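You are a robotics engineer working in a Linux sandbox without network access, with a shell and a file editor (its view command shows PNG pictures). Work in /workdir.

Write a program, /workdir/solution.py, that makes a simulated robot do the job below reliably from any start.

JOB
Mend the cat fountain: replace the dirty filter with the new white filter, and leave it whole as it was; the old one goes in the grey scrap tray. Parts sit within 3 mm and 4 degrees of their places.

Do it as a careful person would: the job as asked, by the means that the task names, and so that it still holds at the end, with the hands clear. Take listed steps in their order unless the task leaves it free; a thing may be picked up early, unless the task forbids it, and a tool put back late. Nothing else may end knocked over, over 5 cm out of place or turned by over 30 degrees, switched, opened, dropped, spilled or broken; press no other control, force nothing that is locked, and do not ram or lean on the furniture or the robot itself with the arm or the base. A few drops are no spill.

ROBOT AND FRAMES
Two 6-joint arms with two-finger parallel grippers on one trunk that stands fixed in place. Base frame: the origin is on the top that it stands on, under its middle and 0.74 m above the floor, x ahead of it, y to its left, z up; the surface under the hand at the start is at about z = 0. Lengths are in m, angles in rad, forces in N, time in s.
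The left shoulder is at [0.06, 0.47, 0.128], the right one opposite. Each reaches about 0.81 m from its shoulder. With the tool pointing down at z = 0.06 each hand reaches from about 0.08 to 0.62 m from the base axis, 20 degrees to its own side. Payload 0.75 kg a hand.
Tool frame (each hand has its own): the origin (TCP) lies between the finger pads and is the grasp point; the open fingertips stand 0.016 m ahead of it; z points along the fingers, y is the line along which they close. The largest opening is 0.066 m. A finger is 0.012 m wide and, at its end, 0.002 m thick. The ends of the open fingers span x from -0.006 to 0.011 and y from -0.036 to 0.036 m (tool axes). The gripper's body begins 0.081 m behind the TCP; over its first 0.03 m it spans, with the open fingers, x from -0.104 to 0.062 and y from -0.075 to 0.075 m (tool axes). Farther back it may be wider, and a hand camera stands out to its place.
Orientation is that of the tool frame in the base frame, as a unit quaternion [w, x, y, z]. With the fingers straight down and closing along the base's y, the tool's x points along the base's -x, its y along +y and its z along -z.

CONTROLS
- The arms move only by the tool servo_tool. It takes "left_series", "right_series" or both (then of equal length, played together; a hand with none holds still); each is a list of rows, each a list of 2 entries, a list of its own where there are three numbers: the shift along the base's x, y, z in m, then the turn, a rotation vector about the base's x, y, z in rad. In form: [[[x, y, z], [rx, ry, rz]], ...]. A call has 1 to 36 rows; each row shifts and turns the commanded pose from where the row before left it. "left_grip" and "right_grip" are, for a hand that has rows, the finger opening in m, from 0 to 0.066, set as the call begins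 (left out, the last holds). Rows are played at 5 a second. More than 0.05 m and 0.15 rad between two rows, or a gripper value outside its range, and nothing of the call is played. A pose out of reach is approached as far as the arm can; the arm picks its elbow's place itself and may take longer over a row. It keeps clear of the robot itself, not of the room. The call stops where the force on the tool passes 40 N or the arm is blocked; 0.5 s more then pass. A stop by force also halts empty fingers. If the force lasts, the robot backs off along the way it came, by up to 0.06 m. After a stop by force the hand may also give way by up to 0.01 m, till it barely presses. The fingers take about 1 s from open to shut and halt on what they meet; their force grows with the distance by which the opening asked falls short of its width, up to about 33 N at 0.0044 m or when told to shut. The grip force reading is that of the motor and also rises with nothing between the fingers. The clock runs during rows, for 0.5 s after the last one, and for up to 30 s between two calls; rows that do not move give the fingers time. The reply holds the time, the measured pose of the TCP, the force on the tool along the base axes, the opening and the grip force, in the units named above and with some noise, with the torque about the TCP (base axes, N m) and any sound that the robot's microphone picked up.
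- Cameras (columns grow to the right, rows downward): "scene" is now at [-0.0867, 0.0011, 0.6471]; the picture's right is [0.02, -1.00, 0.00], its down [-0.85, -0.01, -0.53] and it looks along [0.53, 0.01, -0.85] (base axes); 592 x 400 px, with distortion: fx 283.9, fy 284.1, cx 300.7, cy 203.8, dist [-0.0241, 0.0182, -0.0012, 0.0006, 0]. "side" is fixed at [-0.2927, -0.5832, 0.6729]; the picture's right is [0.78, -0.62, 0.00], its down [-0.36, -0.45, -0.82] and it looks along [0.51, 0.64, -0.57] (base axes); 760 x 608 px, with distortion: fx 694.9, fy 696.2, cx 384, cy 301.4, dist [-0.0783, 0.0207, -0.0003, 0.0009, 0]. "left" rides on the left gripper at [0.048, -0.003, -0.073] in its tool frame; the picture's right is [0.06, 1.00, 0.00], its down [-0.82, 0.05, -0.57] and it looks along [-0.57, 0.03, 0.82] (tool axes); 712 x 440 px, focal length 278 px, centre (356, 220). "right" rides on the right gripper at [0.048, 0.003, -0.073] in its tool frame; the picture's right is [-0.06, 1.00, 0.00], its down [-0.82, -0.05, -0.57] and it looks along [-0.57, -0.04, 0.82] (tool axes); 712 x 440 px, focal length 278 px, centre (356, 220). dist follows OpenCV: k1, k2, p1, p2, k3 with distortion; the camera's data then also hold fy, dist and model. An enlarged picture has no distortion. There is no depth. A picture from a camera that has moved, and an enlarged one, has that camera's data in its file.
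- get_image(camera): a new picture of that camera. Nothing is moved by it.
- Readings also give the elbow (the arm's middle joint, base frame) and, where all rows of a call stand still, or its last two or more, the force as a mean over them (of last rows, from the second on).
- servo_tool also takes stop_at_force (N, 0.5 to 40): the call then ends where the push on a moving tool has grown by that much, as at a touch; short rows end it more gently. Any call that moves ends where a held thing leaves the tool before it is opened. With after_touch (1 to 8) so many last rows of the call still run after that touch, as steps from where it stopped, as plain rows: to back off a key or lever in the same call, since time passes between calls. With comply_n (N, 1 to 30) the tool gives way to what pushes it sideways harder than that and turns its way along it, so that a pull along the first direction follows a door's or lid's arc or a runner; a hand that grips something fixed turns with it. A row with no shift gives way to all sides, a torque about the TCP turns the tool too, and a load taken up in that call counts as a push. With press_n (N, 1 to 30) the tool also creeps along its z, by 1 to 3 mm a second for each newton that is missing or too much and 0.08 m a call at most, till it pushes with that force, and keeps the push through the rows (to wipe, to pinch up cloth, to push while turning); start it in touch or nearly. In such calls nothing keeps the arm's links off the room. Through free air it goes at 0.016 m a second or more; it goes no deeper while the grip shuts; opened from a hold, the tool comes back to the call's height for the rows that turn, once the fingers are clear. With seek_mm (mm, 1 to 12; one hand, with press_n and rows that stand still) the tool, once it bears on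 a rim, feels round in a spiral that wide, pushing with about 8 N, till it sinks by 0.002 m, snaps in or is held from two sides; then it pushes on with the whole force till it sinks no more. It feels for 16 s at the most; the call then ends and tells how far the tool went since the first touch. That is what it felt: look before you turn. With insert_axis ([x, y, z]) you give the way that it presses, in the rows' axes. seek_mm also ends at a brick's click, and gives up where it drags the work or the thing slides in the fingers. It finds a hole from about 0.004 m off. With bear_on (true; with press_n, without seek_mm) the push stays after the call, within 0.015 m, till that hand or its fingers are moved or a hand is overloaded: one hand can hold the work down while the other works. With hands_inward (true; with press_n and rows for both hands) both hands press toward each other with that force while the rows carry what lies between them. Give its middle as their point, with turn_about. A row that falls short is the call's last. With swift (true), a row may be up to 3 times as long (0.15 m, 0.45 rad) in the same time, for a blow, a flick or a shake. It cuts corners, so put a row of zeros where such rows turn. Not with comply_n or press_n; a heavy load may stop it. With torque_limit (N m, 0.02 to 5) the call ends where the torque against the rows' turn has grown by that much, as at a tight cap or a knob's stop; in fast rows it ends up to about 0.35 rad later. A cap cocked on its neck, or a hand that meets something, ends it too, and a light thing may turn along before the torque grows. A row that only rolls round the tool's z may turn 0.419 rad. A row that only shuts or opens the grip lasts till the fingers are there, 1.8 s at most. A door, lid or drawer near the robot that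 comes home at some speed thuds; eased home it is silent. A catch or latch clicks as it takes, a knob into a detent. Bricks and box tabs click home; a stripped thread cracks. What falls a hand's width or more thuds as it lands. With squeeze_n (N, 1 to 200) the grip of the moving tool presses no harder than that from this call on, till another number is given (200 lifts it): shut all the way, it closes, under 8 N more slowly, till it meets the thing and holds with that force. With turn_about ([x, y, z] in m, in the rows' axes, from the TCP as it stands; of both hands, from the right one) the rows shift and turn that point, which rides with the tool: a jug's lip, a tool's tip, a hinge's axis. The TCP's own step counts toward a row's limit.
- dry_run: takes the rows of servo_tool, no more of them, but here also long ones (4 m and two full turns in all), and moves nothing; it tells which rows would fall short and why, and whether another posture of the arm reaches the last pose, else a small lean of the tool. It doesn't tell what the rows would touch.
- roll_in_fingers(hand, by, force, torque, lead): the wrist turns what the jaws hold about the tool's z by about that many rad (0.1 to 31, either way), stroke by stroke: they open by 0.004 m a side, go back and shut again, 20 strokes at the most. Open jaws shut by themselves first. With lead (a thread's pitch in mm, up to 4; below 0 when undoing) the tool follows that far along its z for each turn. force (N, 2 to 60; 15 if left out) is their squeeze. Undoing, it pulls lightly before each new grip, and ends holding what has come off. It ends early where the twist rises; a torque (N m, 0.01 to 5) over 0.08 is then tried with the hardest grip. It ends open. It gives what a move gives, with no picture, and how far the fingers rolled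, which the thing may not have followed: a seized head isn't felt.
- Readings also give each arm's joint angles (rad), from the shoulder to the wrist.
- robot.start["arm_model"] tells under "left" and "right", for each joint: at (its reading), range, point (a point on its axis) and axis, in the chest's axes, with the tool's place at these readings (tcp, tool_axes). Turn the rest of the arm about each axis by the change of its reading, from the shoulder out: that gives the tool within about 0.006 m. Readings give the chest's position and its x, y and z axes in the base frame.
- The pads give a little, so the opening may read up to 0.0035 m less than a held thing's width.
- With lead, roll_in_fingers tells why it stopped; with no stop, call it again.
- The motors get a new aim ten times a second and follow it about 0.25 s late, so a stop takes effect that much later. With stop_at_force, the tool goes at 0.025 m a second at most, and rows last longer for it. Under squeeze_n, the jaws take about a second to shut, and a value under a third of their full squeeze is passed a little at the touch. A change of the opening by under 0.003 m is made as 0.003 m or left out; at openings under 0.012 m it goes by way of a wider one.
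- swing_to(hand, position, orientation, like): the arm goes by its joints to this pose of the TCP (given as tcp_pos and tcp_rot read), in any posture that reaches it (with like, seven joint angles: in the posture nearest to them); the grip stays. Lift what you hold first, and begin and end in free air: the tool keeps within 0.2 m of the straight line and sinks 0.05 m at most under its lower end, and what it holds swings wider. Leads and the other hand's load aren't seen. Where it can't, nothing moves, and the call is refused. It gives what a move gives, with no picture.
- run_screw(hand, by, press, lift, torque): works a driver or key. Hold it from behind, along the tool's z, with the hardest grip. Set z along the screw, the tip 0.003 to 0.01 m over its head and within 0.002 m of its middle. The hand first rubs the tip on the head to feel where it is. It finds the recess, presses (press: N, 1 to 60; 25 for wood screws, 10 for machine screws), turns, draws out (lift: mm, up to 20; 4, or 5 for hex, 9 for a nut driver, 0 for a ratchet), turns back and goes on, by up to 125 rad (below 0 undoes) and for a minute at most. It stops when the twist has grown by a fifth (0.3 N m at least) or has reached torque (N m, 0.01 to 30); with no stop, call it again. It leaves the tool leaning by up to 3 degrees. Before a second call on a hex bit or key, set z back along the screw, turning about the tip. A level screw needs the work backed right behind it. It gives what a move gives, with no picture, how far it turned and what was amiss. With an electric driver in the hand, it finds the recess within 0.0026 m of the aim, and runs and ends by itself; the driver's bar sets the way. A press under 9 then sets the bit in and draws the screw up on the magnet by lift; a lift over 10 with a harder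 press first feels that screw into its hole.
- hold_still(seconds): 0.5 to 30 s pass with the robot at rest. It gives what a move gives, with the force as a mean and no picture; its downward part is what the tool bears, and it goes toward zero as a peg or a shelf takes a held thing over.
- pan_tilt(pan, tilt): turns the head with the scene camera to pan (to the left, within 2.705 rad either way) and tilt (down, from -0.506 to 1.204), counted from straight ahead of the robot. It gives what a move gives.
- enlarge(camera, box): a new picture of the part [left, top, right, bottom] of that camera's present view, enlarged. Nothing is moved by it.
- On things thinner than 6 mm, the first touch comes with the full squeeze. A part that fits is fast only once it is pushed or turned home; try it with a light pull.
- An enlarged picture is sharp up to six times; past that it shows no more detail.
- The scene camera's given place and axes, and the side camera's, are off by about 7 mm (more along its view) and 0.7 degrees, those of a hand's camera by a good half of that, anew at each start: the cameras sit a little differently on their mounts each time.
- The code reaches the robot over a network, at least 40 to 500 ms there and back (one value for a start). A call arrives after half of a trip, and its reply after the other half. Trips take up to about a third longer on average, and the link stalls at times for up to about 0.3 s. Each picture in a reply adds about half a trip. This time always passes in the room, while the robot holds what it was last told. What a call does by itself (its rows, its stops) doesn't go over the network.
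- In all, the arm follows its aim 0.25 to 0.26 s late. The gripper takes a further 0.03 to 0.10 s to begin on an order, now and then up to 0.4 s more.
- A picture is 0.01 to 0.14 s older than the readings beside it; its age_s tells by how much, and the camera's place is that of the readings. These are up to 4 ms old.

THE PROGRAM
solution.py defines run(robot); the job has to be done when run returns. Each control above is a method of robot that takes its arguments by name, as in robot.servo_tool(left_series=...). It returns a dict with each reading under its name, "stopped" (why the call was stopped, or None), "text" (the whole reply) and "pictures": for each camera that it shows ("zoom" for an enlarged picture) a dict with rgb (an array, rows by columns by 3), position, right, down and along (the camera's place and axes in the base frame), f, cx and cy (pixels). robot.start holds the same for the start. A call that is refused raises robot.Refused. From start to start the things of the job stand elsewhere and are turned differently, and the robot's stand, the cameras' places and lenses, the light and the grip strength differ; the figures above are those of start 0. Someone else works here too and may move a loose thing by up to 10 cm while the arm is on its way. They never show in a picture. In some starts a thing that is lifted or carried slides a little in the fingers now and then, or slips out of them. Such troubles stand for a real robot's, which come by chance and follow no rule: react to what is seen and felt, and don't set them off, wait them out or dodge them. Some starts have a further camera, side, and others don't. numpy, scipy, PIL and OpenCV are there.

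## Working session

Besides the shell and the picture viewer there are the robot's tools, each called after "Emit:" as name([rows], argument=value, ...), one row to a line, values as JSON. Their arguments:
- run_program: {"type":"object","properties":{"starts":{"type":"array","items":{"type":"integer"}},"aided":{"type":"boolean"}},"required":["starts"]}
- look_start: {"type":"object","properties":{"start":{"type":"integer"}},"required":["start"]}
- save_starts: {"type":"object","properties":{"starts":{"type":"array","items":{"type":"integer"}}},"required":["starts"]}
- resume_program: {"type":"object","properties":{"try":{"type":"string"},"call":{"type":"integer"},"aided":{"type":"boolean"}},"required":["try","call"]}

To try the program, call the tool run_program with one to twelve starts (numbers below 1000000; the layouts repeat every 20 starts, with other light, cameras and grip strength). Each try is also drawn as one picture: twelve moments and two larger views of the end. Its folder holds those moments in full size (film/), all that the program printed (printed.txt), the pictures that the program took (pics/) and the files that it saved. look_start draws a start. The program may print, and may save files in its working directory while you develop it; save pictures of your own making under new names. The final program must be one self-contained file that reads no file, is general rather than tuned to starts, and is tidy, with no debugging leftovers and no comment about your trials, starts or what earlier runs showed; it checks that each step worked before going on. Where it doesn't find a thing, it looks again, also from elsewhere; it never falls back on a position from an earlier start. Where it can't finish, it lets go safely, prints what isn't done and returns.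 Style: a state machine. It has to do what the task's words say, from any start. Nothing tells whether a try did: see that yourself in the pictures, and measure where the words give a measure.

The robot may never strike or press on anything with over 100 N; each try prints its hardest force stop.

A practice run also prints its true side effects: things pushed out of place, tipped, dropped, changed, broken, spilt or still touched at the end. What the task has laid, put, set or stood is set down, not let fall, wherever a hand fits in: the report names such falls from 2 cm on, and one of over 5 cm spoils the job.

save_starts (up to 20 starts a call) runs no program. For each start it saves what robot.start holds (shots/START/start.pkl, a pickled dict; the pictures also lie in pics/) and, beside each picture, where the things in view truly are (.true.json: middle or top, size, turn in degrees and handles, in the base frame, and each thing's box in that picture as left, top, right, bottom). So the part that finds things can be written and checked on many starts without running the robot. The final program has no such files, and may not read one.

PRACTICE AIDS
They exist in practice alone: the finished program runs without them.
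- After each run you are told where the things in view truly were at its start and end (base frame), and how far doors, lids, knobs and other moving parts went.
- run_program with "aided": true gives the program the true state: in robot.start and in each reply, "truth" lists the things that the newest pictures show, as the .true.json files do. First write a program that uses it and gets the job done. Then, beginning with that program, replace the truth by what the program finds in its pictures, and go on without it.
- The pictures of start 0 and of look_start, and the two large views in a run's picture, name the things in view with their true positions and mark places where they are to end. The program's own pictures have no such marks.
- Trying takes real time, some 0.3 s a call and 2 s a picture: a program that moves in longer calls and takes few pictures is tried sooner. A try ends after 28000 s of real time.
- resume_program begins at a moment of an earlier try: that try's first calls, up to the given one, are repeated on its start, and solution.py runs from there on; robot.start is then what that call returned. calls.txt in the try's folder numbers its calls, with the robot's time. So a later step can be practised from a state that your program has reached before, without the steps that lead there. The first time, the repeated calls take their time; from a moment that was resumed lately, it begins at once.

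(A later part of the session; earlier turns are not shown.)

View /workdir/pics/m0.png

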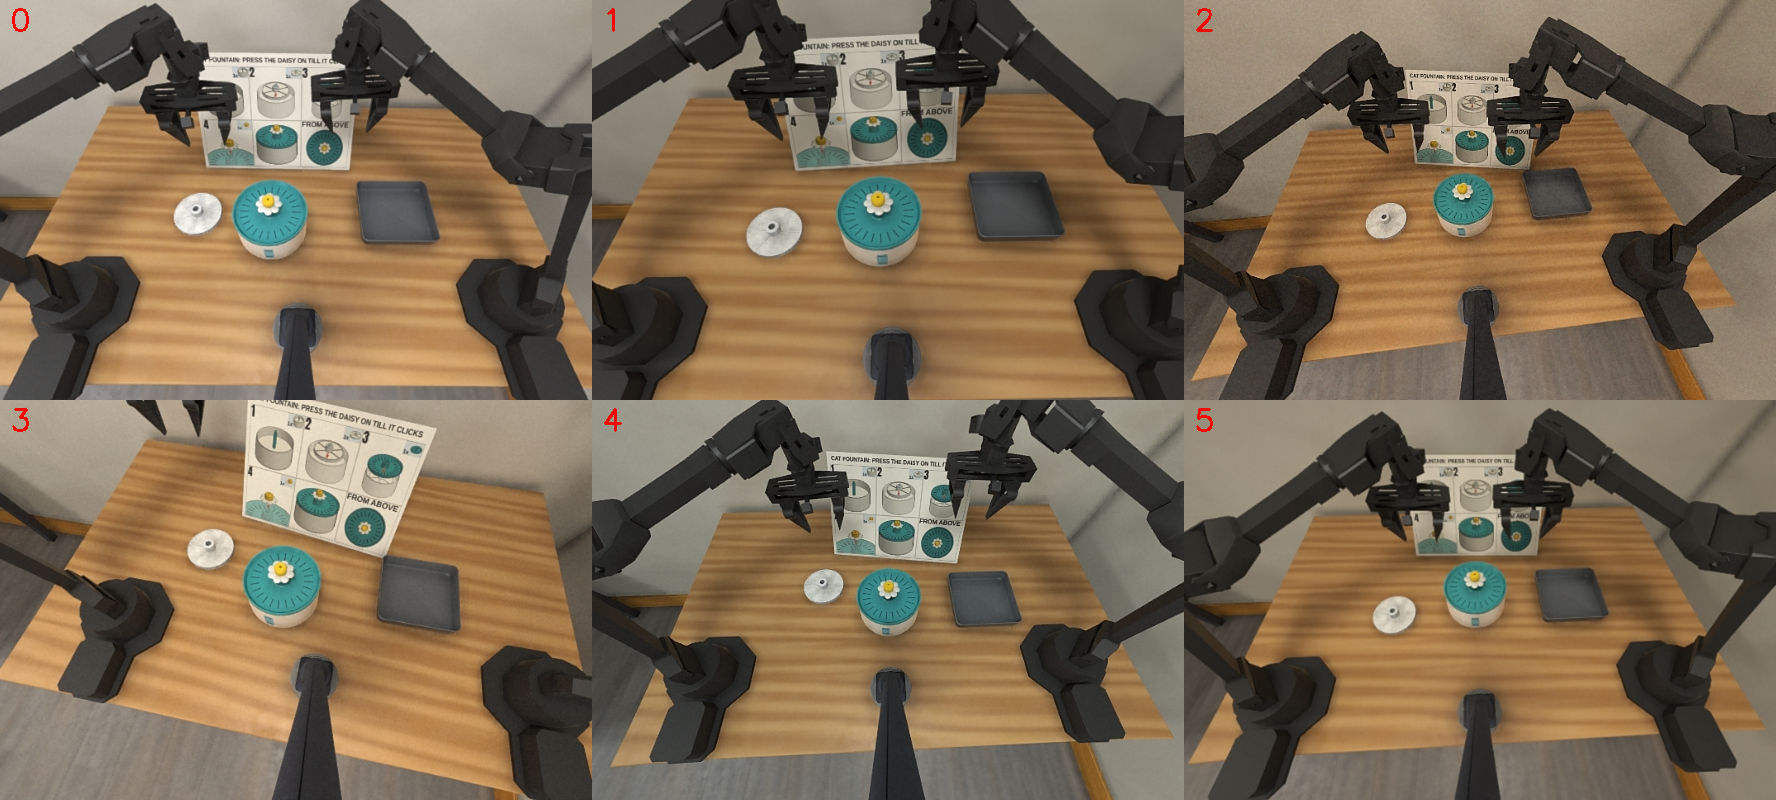

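View /workdir/pics/m6.png

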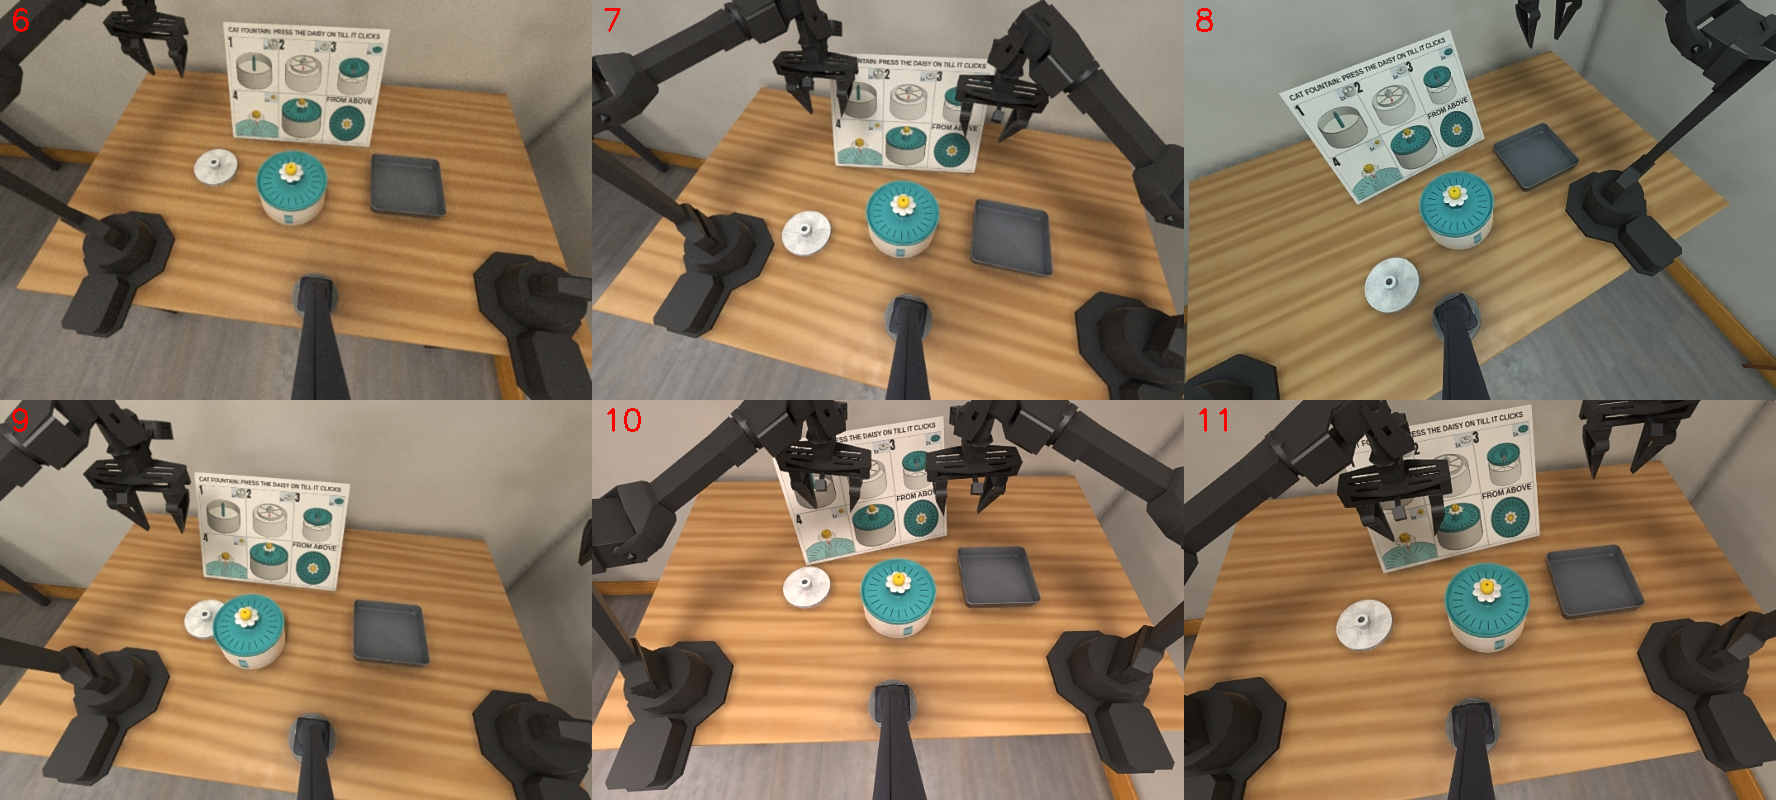

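View /workdir/pics/m12.png

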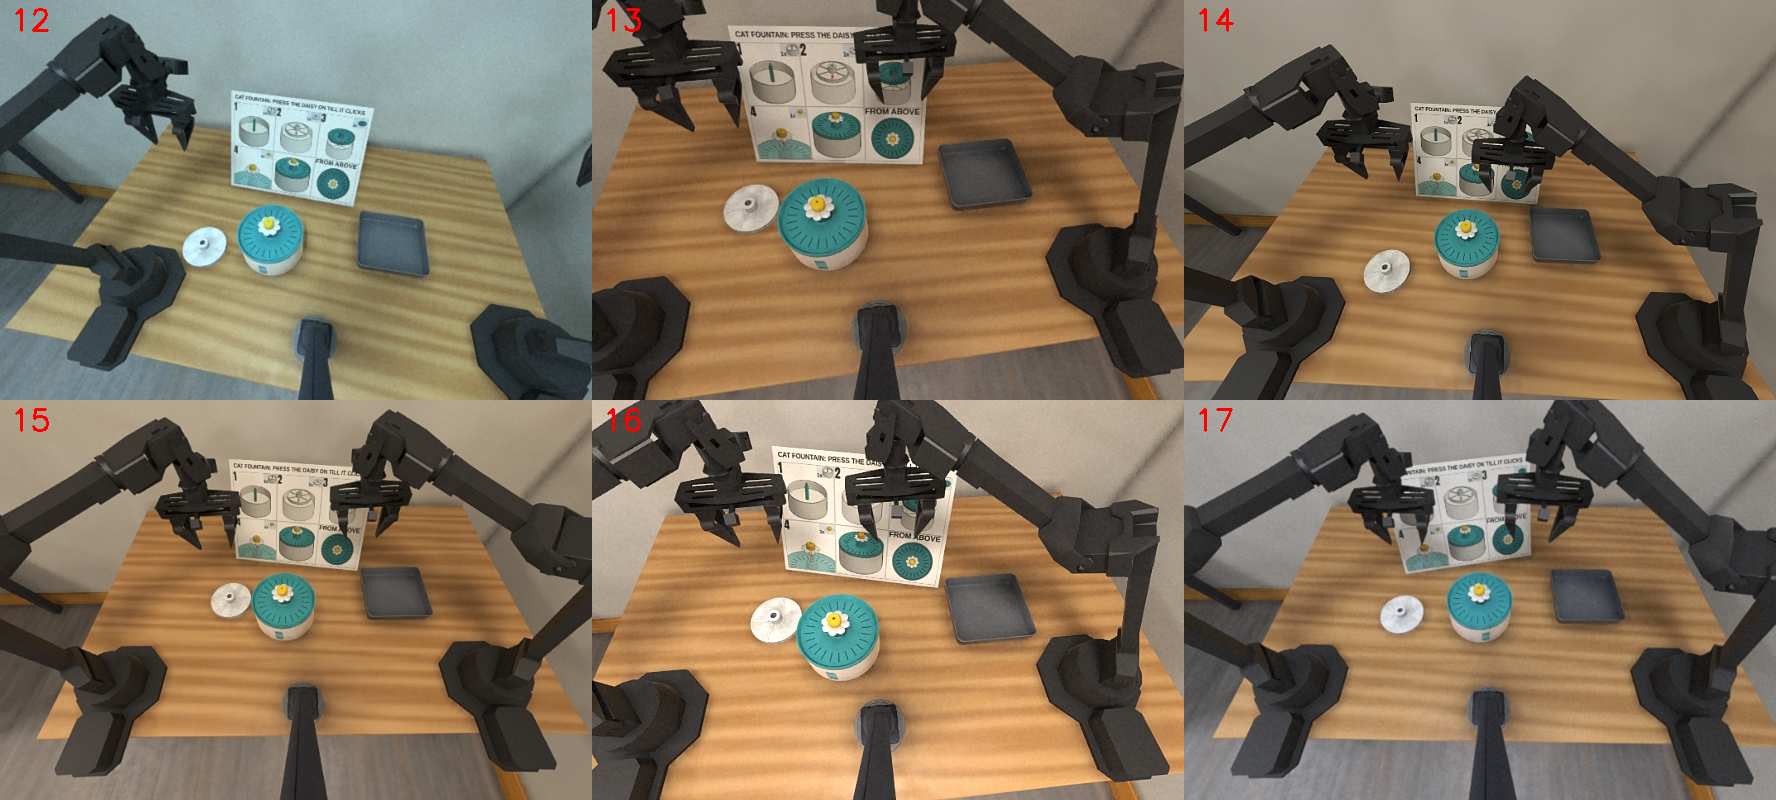

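```bash
cd /workdir; cat > solution.py <<'EOF'
import numpy as np
def run(robot):
    print(robot.start.keys())
    print(robot.start.get('truth'))
    r=robot.enlarge(camera='scene', box=[215,15,400,155])
    print(r['text']); print({k:(v if k!='rgb' else v.shape) for k,v in r['pictures']['zoom'].items()})
    r=robot.enlarge(camera='scene', box=[245,145,340,230])
    r=robot.enlarge(camera='scene', box=[185,140,250,190])
    r=robot.get_image(camera='side')
    print(r['text'])
    print(r.keys())
    print([m for m in dir(robot) if not m.startswith('_')])
EOF
```

```text
(no output)
```

Emit:
run_program(starts=[6], aided=true)

```text
start 6: the program ran to its end; ended at 1 s after 4 calls; force stops 0; side effects: none; picture: runs/002_start6/film.png
truly, at the start (base frame, m): fountain tank middle [0.257, 0.085, 0.064], turned -89.0 degrees; white filter middle [0.33, 0.322, 0.016], turned -82.0 degrees; teal dish middle [0.257, 0.085, 0.098], turned -89.0 degrees; daisy spout middle [0.257, 0.085, 0.131], turned -89.0 degrees; scrap top [0.321, -0.215, 0.004], turned -90.0 degrees; leaflet middle [0.55, 0.092, 0.133], turned -89.0 degrees; grey scrap tray middle [0.321, -0.215, 0.018], turned -90.0 degrees
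truly, at the end (base frame, m): fountain tank middle [0.257, 0.085, 0.064], turned -89.0 degrees; white filter middle [0.33, 0.322, 0.016], turned -82.0 degrees; teal dish middle [0.257, 0.085, 0.098], turned -89.0 degrees; daisy spout middle [0.257, 0.085, 0.131], turned -89.0 degrees; scrap top [0.321, -0.215, 0.004], turned -90.0 degrees; leaflet middle [0.55, 0.092, 0.133], turned -89.0 degrees; grey scrap tray middle [0.321, -0.215, 0.018], turned -90.0 degrees
dict_keys(['stopped', 'text', 'time_s', 'left_tcp_pos', 'left_tcp_rot', 'left_force', 'left_torque', 'left_opening', 'left_finger_force', 'left_joint angles', 'left_elbow', 'right_tcp_pos', 'right_tcp_rot', 'right_force', 'right_torque', 'right_opening', 'right_finger_force', 'right_joint angles', 'right_elbow', 'chest position', 'chest axes', 'head pan, tilt', 'truth', 'pictures', 'arm_model'])
[{'name': 'fountain tank', 'centre': [0.257, 0.085, 0.064], 'size': [0.17, 0.17, 0.127], 'yaw': -89.0, 'tilt': 0, 'foot_top_z': [0.0, 0.127]}, {'name': 'white filter', 'centre': [0.33, 0.322, 0.016], 'size': [0.124, 0.124, 0.031], 'yaw': -82.0, 'tilt': 0, 'foot_top_z': [0.0, 0.031]}, {'name': 'teal dish', 'centre': [0.257, 0.085, 0.098], 'size': [0.172, 0.172, 0.034], 'yaw': -89.0, 'tilt': 0, 'foot_top_z': [0.081, 0.115]}, {'name': 'daisy spout', 'centre': [0.257, 0.085, 0.131], 'size': [0.056, 0.056, 0.028], 'yaw': -89.0, 'tilt': 0, 'foot_top_z': [0.117, 0.145]}, {'name': 'scrap', 'top': [0.321, -0.215, 0.004], 'size': [0.176, 0.166], 'yaw': -90.0}, {'name': 'leaflet', 'centre': [0.55, 0.092, 0.133], 'size': [0.42, 0.193, 0.265], 'yaw': -89.0, 'tilt': 0, 'foot_top_z': [0.0, 0.265]}, {'name': 'grey scrap tray', 'centre': [0.321, -0.215, 0.018], 'size': [0.19, 0.18, 0.035], 'yaw': -90.0, 'tilt': 0, 'foot_top_z': [0.0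, 0.035]}]
2.83 times; it has an f, cx and cy of its own
{'position': array([-0.0925,  0.0082,  0.6419]), 'right': array([ 0.1205, -0.9927,  0.    ]), 'down': array([-0.877 , -0.1064, -0.4685]), 'along': array([ 0.4651,  0.0565, -0.8834]), 'f': 765.7, 'cx': 277.0, 'cy': 537.0, 'age_s': 0.054, 'rgb': (399, 592, 3)}
taken
dict_keys(['stopped', 'text', 'taken', 'truth', 'pictures'])
['Refused', 'start']
```

```bash
cd /workdir; ls -R runs/002_start6; cat runs/002_start6/calls.txt
```

```text
runs/002_start6:
calls.txt
film
film.png
pics
printed.txt
solution.py

runs/002_start6/film:
00_0s.png
01_0s.png
02_0s.png
03_0s.png
04_0s.png
05_0s.png
06_1s.png
07_1s.png
08_1s.png
09_1s.png
10_1s.png
11_1s.png

runs/002_start6/pics:
000_left.json
000_left.png
000_right.json
000_right.png
000_scene.json
000_scene.png
000_side.json
000_side.png
001_zoom.json
001_zoom.png
002_zoom.json
002_zoom.png
003_zoom.json
003_zoom.png
004_side.json
004_side.png
1 0.1 s enlarge
2 0.4 s enlarge
3 0.9 s enlarge
4 1.2 s get_image
```

View /workdir/runs/002_start6/pics/001_zoom.png

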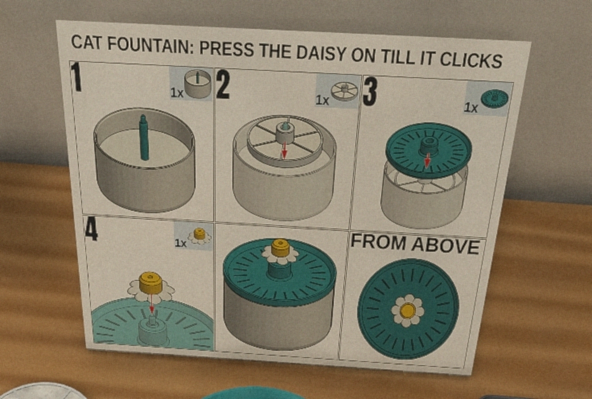

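View /workdir/runs/002_start6/pics/002_zoom.png

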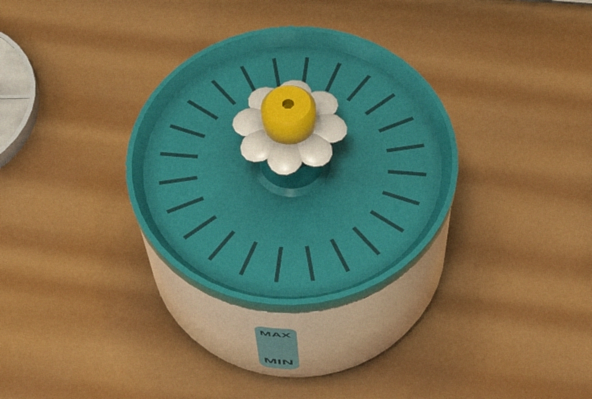

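View /workdir/runs/002_start6/pics/003_zoom.png

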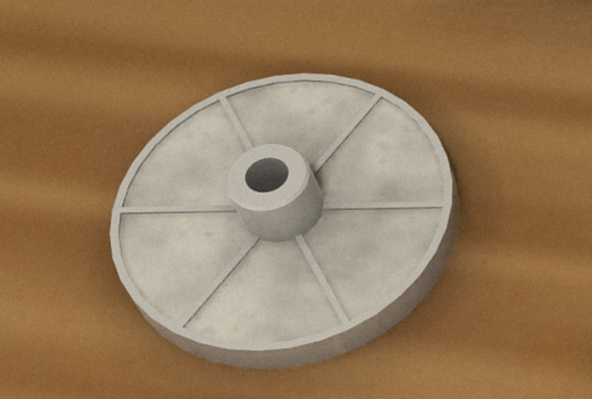

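```bash
mkdir -p /workdir/dev; cd /workdir; cat > dev/lib0.py <<'EOF'
import numpy as np, cv2, pickle
from scipy.spatial.transform import Rotation as Rot
np.set_printoptions(precision=4, suppress=True, linewidth=200)
SH={'left':np.array([0.06,0.47,0.128]),'right':np.array([0.06,-0.47,0.128])}
def q2R(q): return Rot.from_quat([q[1],q[2],q[3],q[0]]).as_matrix()
def rv(R): return Rot.from_matrix(R).as_rotvec()
def RV(v): return Rot.from_rotvec(v).as_matrix()
def toolR(heading,lean=0.0):
    # heading: direction (rad) that tool -x points to; lean: fingers tip toward heading
    R0=np.array([[-1,0,0],[0,1,0],[0,0,-1.]])
    return RV([0,0,heading])@RV([0,-lean,0])@R0
def radial(h,p): return np.arctan2(p[1]-SH[h][1],p[0]-SH[h][0])
class Bot:
    def __init__(s,robot):
        s.r=robot; s.last=dict(robot.start); s.log=[]
    def upd(s,r):
        s.last.update(r); return r
    def pos(s,h): return np.array(s.last[h+'_tcp_pos'])
    def R(s,h): return q2R(s.last[h+'_tcp_rot'])
    def show(s,h,tag=''):
        l=s.last
        print(tag,h,'t',l['time_s'],'p',s.pos(h),'z',s.R(h)[:,2].round(3),'F',l[h+'_force'],'op',l[h+'_opening'],'ff',l[h+'_finger_force'],'stop',l.get('stopped'), 'snd', l.get('sound'))
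    def rel(s,h,d,w=(0,0,0),step=0.03,n=None,still=0,**kw):
        d=np.array(d,float); w=np.array(w,float)
        if n is None: n=int(max(1,np.ceil(np.linalg.norm(d)/step),np.ceil(np.linalg.norm(w)/0.12)))
        rows=[[list(d/n),list(w/n)]]*n+[[[0,0,0],[0,0,0]]]*still
        if 'grip' in kw: kw[h+'_grip']=kw.pop('grip')
        return s.upd(s.r.servo_tool(**{h+'_series':rows},**kw))
    def go(s,h,p,R=None,it=2,**kw):
        for i in range(it):
            w=rv(R@s.R(h).T) if R is not None else np.zeros(3)
            r=s.rel(h,np.array(p)-s.pos(h),w,**kw)
        return r
    def grip(s,h,o,**kw): return s.rel(h,[0,0,0],grip=o,**kw)
    def truth(s,name):
        for t in s.last.get('truth',[]):
            if t['name']==name: return t
    def tshow(s,*names):
        for t in s.last.get('truth',[]):
            if any(n in t['name'] for n in names) and 'centre' in t: print('    T',t['name'],t['centre'],'yaw',t['yaw'],'tilt',t['tilt'],t['foot_top_z'])
    def pic(s,c):
        r=s.upd(s.r.get_image(camera=c)); return r['pictures'][c]
    def zoom(s,c,box):
        r=s.upd(s.r.enlarge(camera=c,box=[int(b) for b in box])); return r['pictures']['zoom']
    def zoom_at(s,c,p,half):
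        P=s.cams[c] if hasattr(s,'cams') and c in s.cams else s.r.start['pictures'][c]
        v=np.array(p)-P['position']; z=v@P['along']
        u=P['cx']+P['f']*(v@P['right'])/z; w=P['cy']+P['f']*(v@P['down'])/z
        H,W=P['rgb'].shape[:2]; hh=half*P['f']/z; hw=hh*W/H
        return s.zoom(c,[max(0,u-hw),max(0,w-hh),min(W,u+hw),min(H,w+hh)])
EOF
cat > dev/e1.py <<'EOF'
def run(robot):
    b=Bot(robot)
    c=np.array(b.truth('daisy spout')['centre'])
    h='left'
    b.show(h,'start')
    r=b.rel(h,[0,0,0]); print(r['text']); print(r.keys(), r['pictures'].keys())
    for i in range(3):
        b.rel(h,[0,0,0]); b.show(h,'zero')
    for i in range(5):
        b.rel(h,[0.001,0,0]); b.show(h,'+x1')
    for i in range(5):
        b.rel(h,[-0.001,0,0]); b.show(h,'-x1')
    for i in range(5):
        b.rel(h,[0,0,0.001]); b.show(h,'+z1')
    for i in range(5):
        b.rel(h,[0,0,-0.001]); b.show(h,'-z1')
    R=toolR(radial(h,c))
    tgt=c+[0,0,0.1]; print('tgt',tgt)
    for i in range(4):
        b.go(h,tgt,R,it=1); b.show(h,'go')
    b.pic(h)
    tgt=c+[0,0,0.04]; print('tgt',tgt)
    for i in range(4):
        b.go(h,tgt,R,it=1); b.show(h,'go')
    b.pic(h); b.pic('side'); b.zoom_at('side',c,0.1);b.zoom_at('scene',c,0.1)
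EOF
cat dev/lib0.py dev/e1.py > solution.py
```

```text
(no output)
```

Emit:
run_program(starts=[6], aided=true)

```text
start 6: the program ran to its end; ended at 33 s after 37 calls; force stops 0; side effects: none; picture: runs/003_start6/film.png
truly, at the start (base frame, m): fountain tank middle [0.257, 0.085, 0.064], turned -89.0 degrees; white filter middle [0.33, 0.322, 0.016], turned -82.0 degrees; teal dish middle [0.257, 0.085, 0.098], turned -89.0 degrees; daisy spout middle [0.257, 0.085, 0.131], turned -89.0 degrees; scrap top [0.321, -0.215, 0.004], turned -90.0 degrees; leaflet middle [0.55, 0.092, 0.133], turned -89.0 degrees; grey scrap tray middle [0.321, -0.215, 0.018], turned -90.0 degrees
truly, at the end (base frame, m): fountain tank middle [0.257, 0.085, 0.064], turned -89.0 degrees; white filter middle [0.33, 0.322, 0.016], turned -82.0 degrees; teal dish middle [0.257, 0.085, 0.098], turned -89.0 degrees; daisy spout middle [0.257, 0.085, 0.131], turned -89.0 degrees; scrap top [0.321, -0.215, 0.004], turned -90.0 degrees; leaflet middle [0.55, 0.092, 0.133], turned -89.0 degrees; grey scrap tray middle [0.321, -0.215, 0.018], turned -90.0 degrees
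 [0.5, -0.2, 1.5] op 0.066 ff 0.0 stop None snd None
-x1 left t 11.5 p [0.4042 0.3809 0.2688] z [-0.004  0.002 -1.   ] F [2.4, 0.5, 3.3] op 0.066 ff 0.0 stop None snd None
-x1 left t 12.4 p [0.403  0.3812 0.2665] z [-0.01   0.004 -1.   ] F [3.3, -1.6, 3.3] op 0.066 ff 0.1 stop None snd None
+z1 left t 13.3 p [0.4031 0.3806 0.2664] z [-0.01   0.004 -1.   ] F [0.8, 0.6, 0.5] op 0.066 ff 0.0 stop None snd None
+z1 left t 14.2 p [0.4027 0.3806 0.2665] z [-0.012  0.004 -1.   ] F [0.6, 0.5, -0.8] op 0.066 ff 0.2 stop None snd None
+z1 left t 15.1 p [0.4022 0.3806 0.2672] z [-0.014  0.006 -1.   ] F [-2.6, 2.1, -3.9] op 0.066 ff 0.2 stop None snd None
+z1 left t 16.0 p [0.4019 0.3807 0.2675] z [-0.016  0.006 -1.   ] F [-2.5, -0.2, -3.7] op 0.066 ff 0.0 stop None snd None
+z1 left t 16.9 p [0.4022 0.3808 0.2684] z [-0.014  0.004 -1.   ] F [-3.3, 0.9, -4.1] op 0.066 ff 0.0 stop None snd None
-z1 left t 17.8 p [0.4023 0.3807 0.2687] z [-0.012  0.004 -1.   ] F [-3.0, 1.6, -2.8] op 0.066 ff 0.1 stop None snd None
-z1 left t 18.7 p [0.4024 0.3807 0.2689] z [-0.012  0.004 -1.   ] F [-1.4, 0.2, -1.7] op 0.066 ff 0.1 stop None snd None
-z1 left t 19.6 p [0.4022 0.3808 0.2689] z [-0.012  0.004 -1.   ] F [0.4, 0.1, 0.4] op 0.066 ff 0.0 stop None snd None
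-z1 left t 20.6 p [0.4026 0.3807 0.2685] z [-0.01   0.004 -1.   ] F [3.1, -1.3, 2.8] op 0.066 ff 0.0 stop None snd None
-z1 left t 21.4 p [0.4027 0.3807 0.2676] z [-0.01   0.004 -1.   ] F [2.6, -1.5, 3.9] op 0.066 ff 0.0 stop None snd None
tgt [0.257 0.085 0.231]
go left t 24.7 p [0.2566 0.088  0.231 ] z [ 0.002 -0.008 -1.   ] F [-4.0, 6.1, -3.2] op 0.066 ff 0.0 stop None snd None
go left t 25.7 p [0.2578 0.0846 0.2309] z [-0.004 -0.002 -1.   ] F [-3.2, 6.9, -3.6] op 0.066 ff 0.1 stop None snd None
go left t 26.6 p [0.2565 0.0837 0.2309] z [-0.002  0.001 -1.   ] F [-1.4, 3.5, -0.4] op 0.066 ff 0.1 stop None snd None
go left t 27.5 p [0.2565 0.0838 0.2308] z [-0.003  0.002 -1.   ] F [-0.8, 0.3, -0.4] op 0.066 ff 0.1 stop None snd None
tgt [0.257 0.085 0.171]
go left t 28.9 p [0.2562 0.0845 0.1717] z [-0.004  0.005 -1.   ] F [1.3, -2.7, 1.9] op 0.066 ff 0.1 stop None snd None
go left t 29.8 p [0.2574 0.0851 0.1693] z [ 0.004  0.007 -1.   ] F [0.8, -3.1, 1.1] op 0.066 ff 0.0 stop None snd None
go left t 30.7 p [0.2567 0.0851 0.1674] z [ 0.     0.004 -1.   ] F [1.6, -3.7, 1.1] op 0.066 ff 0.1 stop None snd None
go left t 31.6 p [0.2562 0.0853 0.1674] z [-0.002  0.004 -1.   ] F [2.2, -3.6, 1.0] op 0.066 ff 0.1 stop None snd None
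```

```bash
cd /workdir; head -c 3800 runs/003_start6/printed.txt; ls runs/003_start6/pics | grep png
cat > dev/mont.py <<'EOF'
import sys, cv2, numpy as np
# usage: mont.py out cols width files...
out=sys.argv[1]; cols=int(sys.argv[2]); W=int(sys.argv[3])
ims=[]
for f in sys.argv[4:]:
    im=cv2.imread(f); im=cv2.resize(im,(W,int(im.shape[0]*W/im.shape[1])),interpolation=cv2.INTER_AREA)
    cv2.putText(im,f.split('/')[-1][:-4],(5,18),0,0.55,(0,0,255),2); ims.append(im)
rows=[]
for i in range(0,len(ims),cols):
    g=ims[i:i+cols]; H=max(x.shape[0] for x in g)
    g=[np.pad(x,((0,H-x.shape[0]),(0,0),(0,0))) for x in g]
    while len(g)<cols: g.append(np.zeros_like(g[0]))
    rows.append(np.hstack(g))
cv2.imwrite(out,np.vstack(rows))
EOF
python3 dev/mont.py pics/a.png 2 712 $(ls runs/003_start6/pics/*.png | tail -5)
```

```text
start left t 0.0 p [0.4024 0.3809 0.2672] z [-0.008  0.004 -1.   ] F [0.4, -0.7, 0.3] op 0.066 ff 0.0 stop None snd None
time_s: 0.9
left_tcp_pos: [0.4024, 0.3809, 0.2672]
left_tcp_rot: [-0.004, 0.0, 1.0, 0.002]
left_force: [1.0, -1.3, 1.2]
left_mean force: [1.95, -0.41, 0.83]
left_torque: [0.06, 0.09, -0.01]
left_opening: 0.066
left_finger_force: 0.0
left_joint angles: [0.255, -0.005, 0.0, 1.447, -0.002, 1.71, 0.255]
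left_elbow: [0.116, 0.4551, 0.4281]
right_tcp_pos: [0.3006, -0.4705, 0.3264]
right_tcp_rot: [-0.003, 0.002, 1.0, 0.0]
right_force: [-0.5, 0.2, -0.9]
right_mean force: [-0.07, -0.03, -0.6]
right_torque: [-0.03, -0.13, -0.01]
right_opening: 0.066
right_finger_force: 0.1
right_joint angles: [0.0, -0.335, 0.0, 1.583, 0.0, 1.901, 0.002]
right_elbow: [0.0171, -0.4699, 0.4309]
left joints allow a turn about the tool's z of: [3.316, -2.793]
chest position: [0.0001, 0.0, 0.1279]
chest axes: [[1.0, 0.0, 0.0], [0.0, 1.0, 0.0], [0.0, 0.0, 1.0]]
head pan, tilt: [0.12, 1.084]
dict_keys(['stopped', 'text', 'time_s', 'left_tcp_pos', 'left_tcp_rot', 'left_force', 'left_mean force', 'left_torque', 'left_opening', 'left_finger_force', 'left_joint angles', 'left_elbow', 'right_tcp_pos', 'right_tcp_rot', 'right_force', 'right_mean force', 'right_torque', 'right_opening', 'right_finger_force', 'right_joint angles', 'right_elbow', "left joints allow a turn about the tool's z of", 'chest position', 'chest axes', 'head pan, tilt', 'truth', 'pictures']) dict_keys([])
zero left t 1.8 p [0.4023 0.3809 0.2671] z [-0.008  0.004 -1.   ] F [0.3, 0.0, 1.0] op 0.066 ff 0.0 stop None snd None
zero left t 2.7 p [0.4023 0.3809 0.2671] z [-0.008  0.004 -1.   ] F [0.6, -0.2, 1.2] op 0.066 ff 0.0 stop None snd None
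zero left t 3.5 p [0.4023 0.3808 0.2671] z [-0.008  0.004 -1.   ] F [0.7, -0.4, 1.1] op 0.066 ff 0.0 stop None snd None
+x1 left t 4.4 p [0.4023 0.3808 0.2671] z [-0.008  0.004 -1.   ] F [-0.9, -0.1, -1.7] op 0.066 ff 0.1 stop None snd None
+x1 left t 5.3 p [0.4024 0.3808 0.2671] z [-0.008  0.004 -1.   ] F [-2.6, 0.6, -2.5] op 0.066 ff 0.0 stop None snd None
+x1 left t 6.2 p [0.4026 0.3808 0.2675] z [-0.008  0.004 -1.   ] F [-4.9, 1.3, -3.1] op 0.066 ff 0.0 stop None snd None
+x1 left t 7.1 p [0.4035 0.3808 0.2692] z [-0.002  0.002 -1.   ] F [-5.5, 0.8, -3.3] op 0.066 ff 0.3 stop None snd None
+x1 left t 8.0 p [0.4045 0.3809 0.2697] z [-0.002  0.002 -1.   ] F [-6.4, 1.2, -2.9] op 0.066 ff 0.1 stop None snd None
-x1 left t 8.9 p [0.4047 0.3809 0.2697] z [-0.002  0.002 -1.   ] F [-3.4, 1.3, -2.0] op 0.066 ff 0.0 stop None snd None
-x1 left t 9.8 p [0.4047 0.3809 0.2697] z [-0.002  0.002 -1.   ] F [-1.2, 0.5, -0.7] op 0.066 ff 0.0 stop None snd None
-x1 left t 10.6 p [0.4047 0.3809 0.2696] z [-0.002  0.002 -1.   ] F [0.5, -0.2, 1.5] op 0.066 ff 0.0 stop None snd None
-x1 left t 11.5 p [0.4042 0.3809 0.2688] z [-0.004  0.002 -1.   ] F [2.4, 0.5, 3.3] op 0.066 ff 0.0 stop None snd None
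-x1 left t 12.4 p [0.403  0.3812 0.2665] z [-0.01   0.004 -1.   ] F [3.3, -1.6, 3.3] op 0.066 ff 0.1 stop None snd None
+z1 left t 13.3 p [0.4031 0.3806 0.2664] z [-0.01   0.004 -1.   ] F [0.8, 0.6, 0.5] op 0.066 ff 0.0 stop None snd None
+z1 left t 14.2 p [0.4027 0.3806 0.2665] z [-0.012  0.004 -1.   ] F [0.6, 0.5, -0.8] op 0.066 ff 0.2 stop None snd None
+z1 left t 15.1 p [0.4022 0.3806 0.2672] z [-0.014  0.006 -1.   ] F [-2.6, 2.1, -3.9] op 0.066 ff 0.2 stop None snd None
+z1 left t 16.0 p [0.4019 0.3807 0.2675] z [-0.016  0.006 -1.   ] F [-2.5, -0.2, -3.7] op 0.066 ff 0.0 stop None snd None
+z1 left t 16.9 p [0.4022 0.3808 0.2684] z [-0.014  0.004 -1.   ] F [-3.3, 0.9, -4.1] op 0.066 ff 0.0 stop None snd None
-z1 left t 17.8 p [0.4023 0.3807 0.2687] z [-0.012  0.004 -1.   ] F [-3.0, 1.6, -2.8] op 0.066 ff 0.1 stop None snd None
-z1 left t 18.7 p [0.4024 0.3807 0.26000_left.png
000_right.png
000_scene.png
000_side.png
034_left.png
039_left.png
041_side.png
042_zoom.png
043_zoom.png
```

View /workdir/pics/a.png

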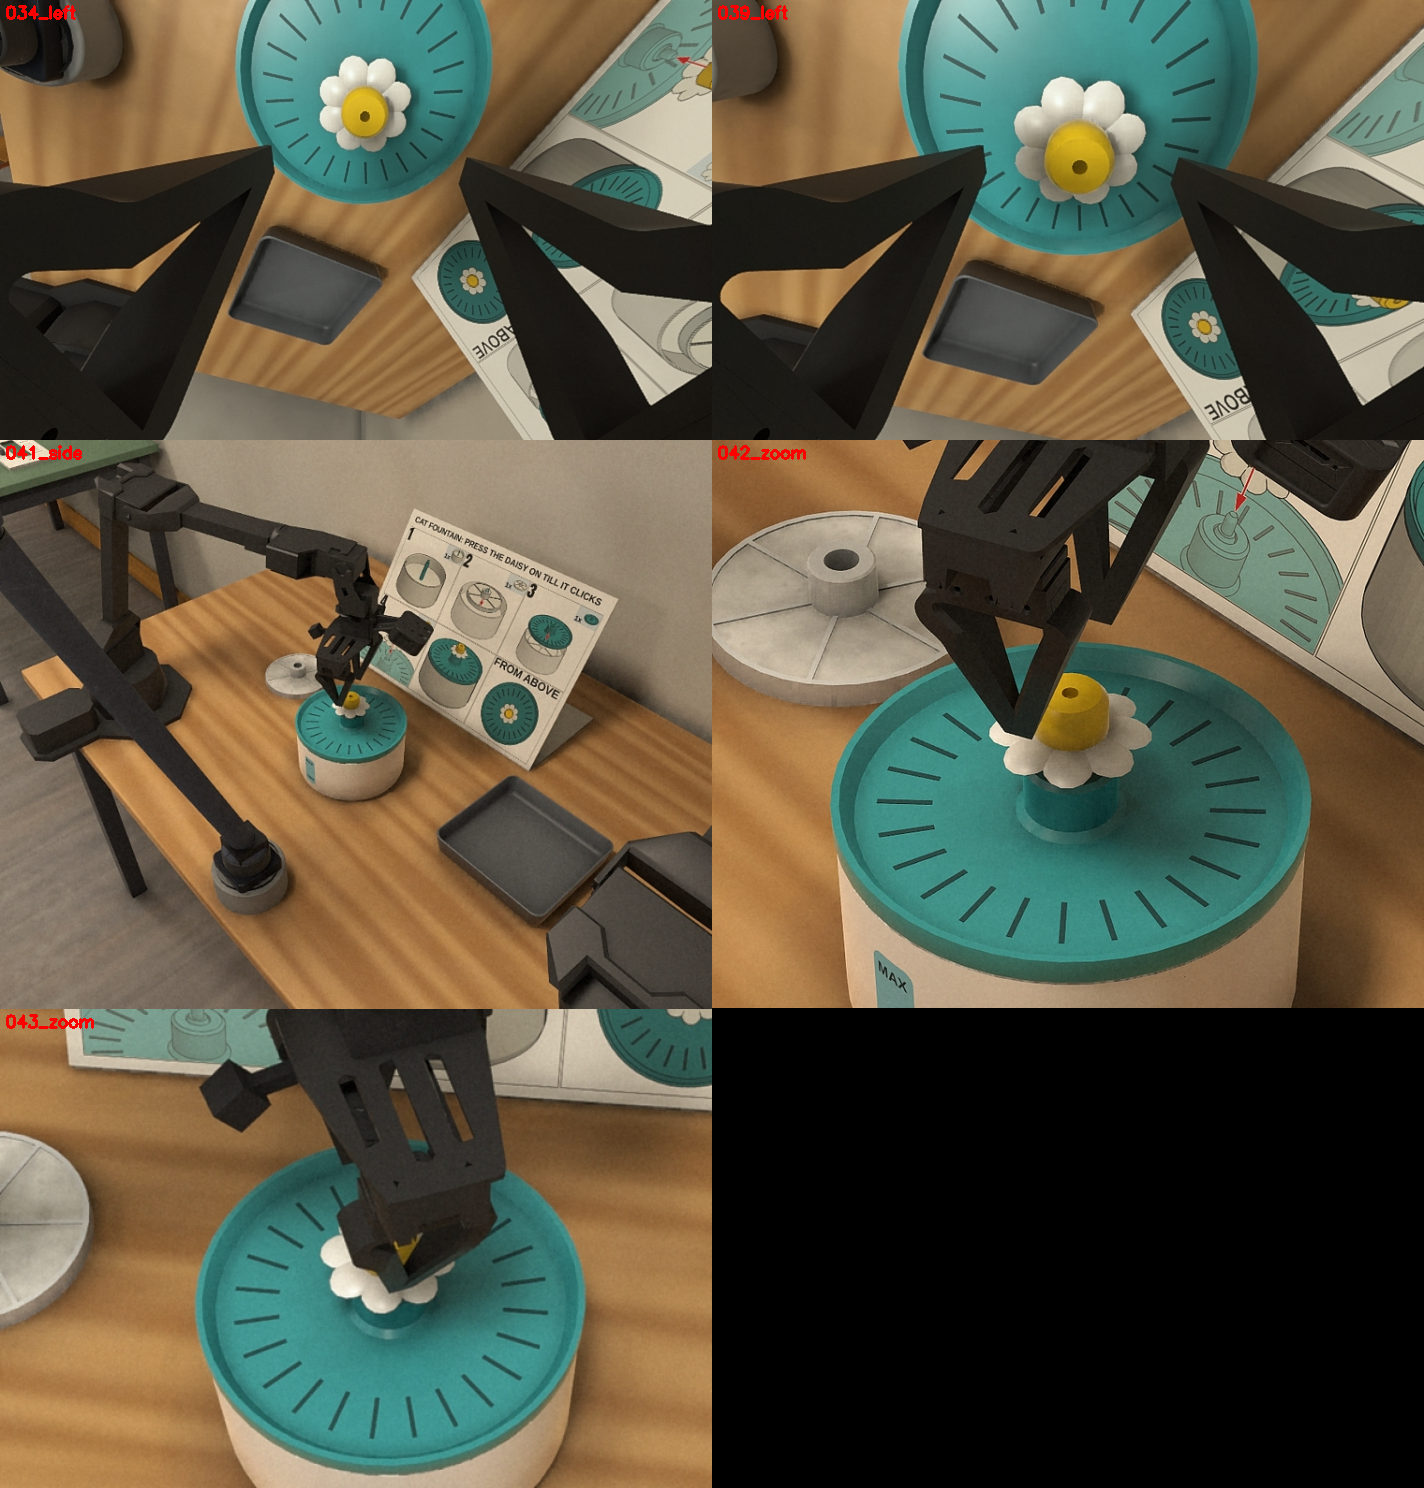

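```bash
cd /workdir; cat > dev/e2.py <<'EOF'
def run(robot):
    b=Bot(robot)
    c=np.array(b.truth('daisy spout')['centre'])
    h='left'
    R=toolR(radial(h,c))
    b.go(h,c+[0,0,0.08],R,it=1)
    b.go(h,c+[0,0,0.04],R,it=2); b.show(h,'above')
    b.go(h,c+[0,0,0.012],R,it=2); b.show(h,'at')
    b.pic(h); b.zoom_at('side',c,0.06)
    r=b.grip(h,0.0); b.show(h,'grip'); b.tshow('tank','dish','daisy')
    b.pic(h); b.zoom_at('side',c,0.06)
    for i in range(14):
        r=b.rel(h,[0,0,0.003]); b.show(h,'pull'); b.tshow('tank','daisy')
        if 'sound' in r['text']: print(r['text'][-200:], r.keys())
    b.pic(h); b.zoom_at('side',c,0.08)
EOF
cat dev/lib0.py dev/e2.py > solution.py
```

```text
(no output)
```

Emit:
run_program(starts=[6], aided=true)

```text
start 6: the program ran to its end; ended at 23 s after 26 calls; force stops 0; side effects: cf flower is still touched; picture: runs/004_start6/film.png
truly, at the start (base frame, m): fountain tank middle [0.257, 0.085, 0.064], turned -89.0 degrees; white filter middle [0.33, 0.322, 0.016], turned -82.0 degrees; teal dish middle [0.257, 0.085, 0.098], turned -89.0 degrees; daisy spout middle [0.257, 0.085, 0.131], turned -89.0 degrees; scrap top [0.321, -0.215, 0.004], turned -90.0 degrees; leaflet middle [0.55, 0.092, 0.133], turned -89.0 degrees; grey scrap tray middle [0.321, -0.215, 0.018], turned -90.0 degrees
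truly, at the end (base frame, m): fountain tank middle [0.257, 0.089, 0.086], turned -88.0 degrees; white filter middle [0.33, 0.322, 0.016], turned -82.0 degrees; teal dish middle [0.258, 0.089, 0.12], turned -88.0 degrees; daisy spout middle [0.258, 0.088, 0.153], turned -88.0 degrees; scrap top [0.321, -0.215, 0.004], turned -90.0 degrees; leaflet middle [0.55, 0.092, 0.133], turned -89.0 degrees; grey scrap tray middle [0.321, -0.215, 0.018], turned -90.0 degrees
   T daisy spout [0.257, 0.09, 0.132] yaw -89.0 tilt 0 [0.118, 0.146]
pull left t 15.1 p [0.2573 0.089  0.1445] z [-0.014  0.027 -1.   ] F [-3.9, 8.1, -13.9] op 0.0507 ff 32.8 stop None snd None
    T fountain tank [0.257, 0.089, 0.068] yaw -88.0 tilt 0 [0.004, 0.132]
    T daisy spout [0.257, 0.089, 0.135] yaw -88.0 tilt 0 [0.121, 0.149]
pull left t 16.0 p [0.2575 0.0891 0.1464] z [-0.016  0.028 -0.999] F [-3.2, 6.8, -13.7] op 0.0507 ff 32.9 stop None snd None
    T fountain tank [0.257, 0.09, 0.07] yaw -88.0 tilt 1 [0.005, 0.135]
    T daisy spout [0.257, 0.089, 0.137] yaw -88.0 tilt 1 [0.123, 0.152]
pull left t 16.9 p [0.2575 0.0894 0.1476] z [-0.017  0.034 -0.999] F [-2.9, 6.3, -15.0] op 0.0507 ff 32.6 stop None snd None
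    T fountain tank [0.257, 0.09, 0.071] yaw -88.0 tilt 1 [0.006, 0.136]
    T daisy spout [0.257, 0.089, 0.138] yaw -88.0 tilt 1 [0.124, 0.153]
pull left t 17.8 p [0.2572 0.0891 0.1502] z [-0.017  0.034 -0.999] F [-3.6, 7.1, -14.8] op 0.0507 ff 33.8 stop None snd None
    T fountain tank [0.257, 0.09, 0.074] yaw -88.0 tilt 1 [0.009, 0.139]
    T daisy spout [0.258, 0.089, 0.141] yaw -88.0 tilt 1 [0.126, 0.155]
pull left t 18.7 p [0.2576 0.0889 0.153 ] z [-0.017  0.034 -0.999] F [-2.4, 6.8, -14.6] op 0.0507 ff 33.1 stop None snd None
    T fountain tank [0.257, 0.09, 0.077] yaw -88.0 tilt 1 [0.011, 0.142]
    T daisy spout [0.258, 0.089, 0.144] yaw -88.0 tilt 1 [0.129, 0.158]
pull left t 19.6 p [0.2577 0.0886 0.1554] z [-0.019  0.035 -0.999] F [-3.8, 5.7, -15.1] op 0.0507 ff 33.0 stop None snd None
    T fountain tank [0.257, 0.089, 0.079] yaw -88.0 tilt 1 [0.013, 0.144]
    T daisy spout [0.258, 0.089, 0.146] yaw -88.0 tilt 1 [0.131, 0.161]
pull left t 20.4 p [0.2575 0.089  0.1563] z [-0.021  0.038 -0.999] F [-2.7, 6.4, -14.6] op 0.0507 ff 32.6 stop None snd None
    T fountain tank [0.257, 0.09, 0.08] yaw -88.0 tilt 1 [0.014, 0.146]
    T daisy spout [0.258, 0.089, 0.147] yaw -88.0 tilt 1 [0.132, 0.162]
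pull left t 21.3 p [0.2579 0.0883 0.1596] z [-0.019  0.035 -0.999] F [-3.0, 4.8, -15.1] op 0.0507 ff 33.0 stop None snd None
    T fountain tank [0.257, 0.089, 0.083] yaw -88.0 tilt 1 [0.018, 0.149]
    T daisy spout [0.258, 0.088, 0.15] yaw -88.0 tilt 1 [0.136, 0.165]
pull left t 22.2 p [0.2578 0.0884 0.1621] z [-0.021  0.038 -0.999] F [-2.9, 4.6, -15.3] op 0.0507 ff 33.2 stop None snd None
    T fountain tank [0.257, 0.089, 0.086] yaw -88.0 tilt 1 [0.02, 0.151]
    T daisy spout [0.258, 0.088, 0.153] yaw -88.0 tilt 1 [0.138, 0.168]
```

```bash
cd /workdir; head -22 runs/004_start6/printed.txt; python3 dev/mont.py pics/a.png 2 640 $(ls runs/004_start6/pics/*.png | tail -6)
```

```text
above left t 5.1 p [0.2545 0.084  0.1708] z [-0.001 -0.002 -1.   ] F [0.5, -1.3, 2.0] op 0.066 ff 0.0 stop None snd None
at left t 6.8 p [0.2575 0.0857 0.1409] z [ 0.002  0.003 -1.   ] F [0.3, -1.7, 1.7] op 0.066 ff 0.0 stop None snd None
grip left t 9.2 p [0.2565 0.0854 0.1399] z [-0.004  0.    -1.   ] F [-0.9, -1.8, 8.8] op 0.0507 ff 33.2 stop None snd None
    T fountain tank [0.257, 0.085, 0.064] yaw -89.0 tilt 0 [0.0, 0.127]
    T teal dish [0.257, 0.085, 0.098] yaw -89.0 tilt 0 [0.081, 0.115]
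    T daisy spout [0.257, 0.085, 0.131] yaw -89.0 tilt 0 [0.117, 0.145]
pull left t 10.6 p [0.2565 0.0854 0.1399] z [-0.004  0.    -1.   ] F [-1.7, 0.1, -1.1] op 0.0507 ff 32.9 stop None snd None
    T fountain tank [0.257, 0.085, 0.064] yaw -89.0 tilt 0 [0.0, 0.127]
    T daisy spout [0.257, 0.085, 0.131] yaw -89.0 tilt 0 [0.117, 0.145]
pull left t 11.5 p [0.2565 0.0859 0.14  ] z [-0.004  0.005 -1.   ] F [-2.0, 2.9, -7.2] op 0.0507 ff 32.7 stop None snd None
    T fountain tank [0.257, 0.085, 0.064] yaw -88.0 tilt 0 [0.0, 0.127]
    T daisy spout [0.257, 0.086, 0.131] yaw -89.0 tilt 0 [0.117, 0.145]
pull left t 12.4 p [0.2566 0.0873 0.14  ] z [-0.007  0.011 -1.   ] F [-2.6, 5.5, -10.7] op 0.0507 ff 32.6 stop None snd None
    T fountain tank [0.257, 0.087, 0.064] yaw -88.0 tilt 0 [0.0, 0.127]
    T daisy spout [0.257, 0.087, 0.131] yaw -88.0 tilt 0 [0.117, 0.145]
pull left t 13.3 p [0.2561 0.0885 0.1402] z [-0.012  0.019 -1.   ] F [-4.0, 7.3, -11.7] op 0.0507 ff 32.8 stop None snd None
    T fountain tank [0.257, 0.088, 0.064] yaw -88.0 tilt 0 [0.0, 0.127]
    T daisy spout [0.256, 0.088, 0.131] yaw -88.0 tilt 0 [0.117, 0.145]
pull left t 14.2 p [0.2566 0.0897 0.1414] z [-0.014  0.027 -1.   ] F [-4.7, 6.4, -13.7] op 0.0507 ff 33.3 stop None snd None
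    T fountain tank [0.257, 0.09, 0.065] yaw -88.0 tilt 0 [0.0, 0.129]
    T daisy spout [0.257, 0.09, 0.132] yaw -89.0 tilt 0 [0.118, 0.146]
pull left t 15.1 p [0.2573 0.089  0.1445] z [-0.014  0.027 -1.   ] F [-3.9, 8.1, -13.9] op 0.0507 ff 32.8 stop None snd None
```

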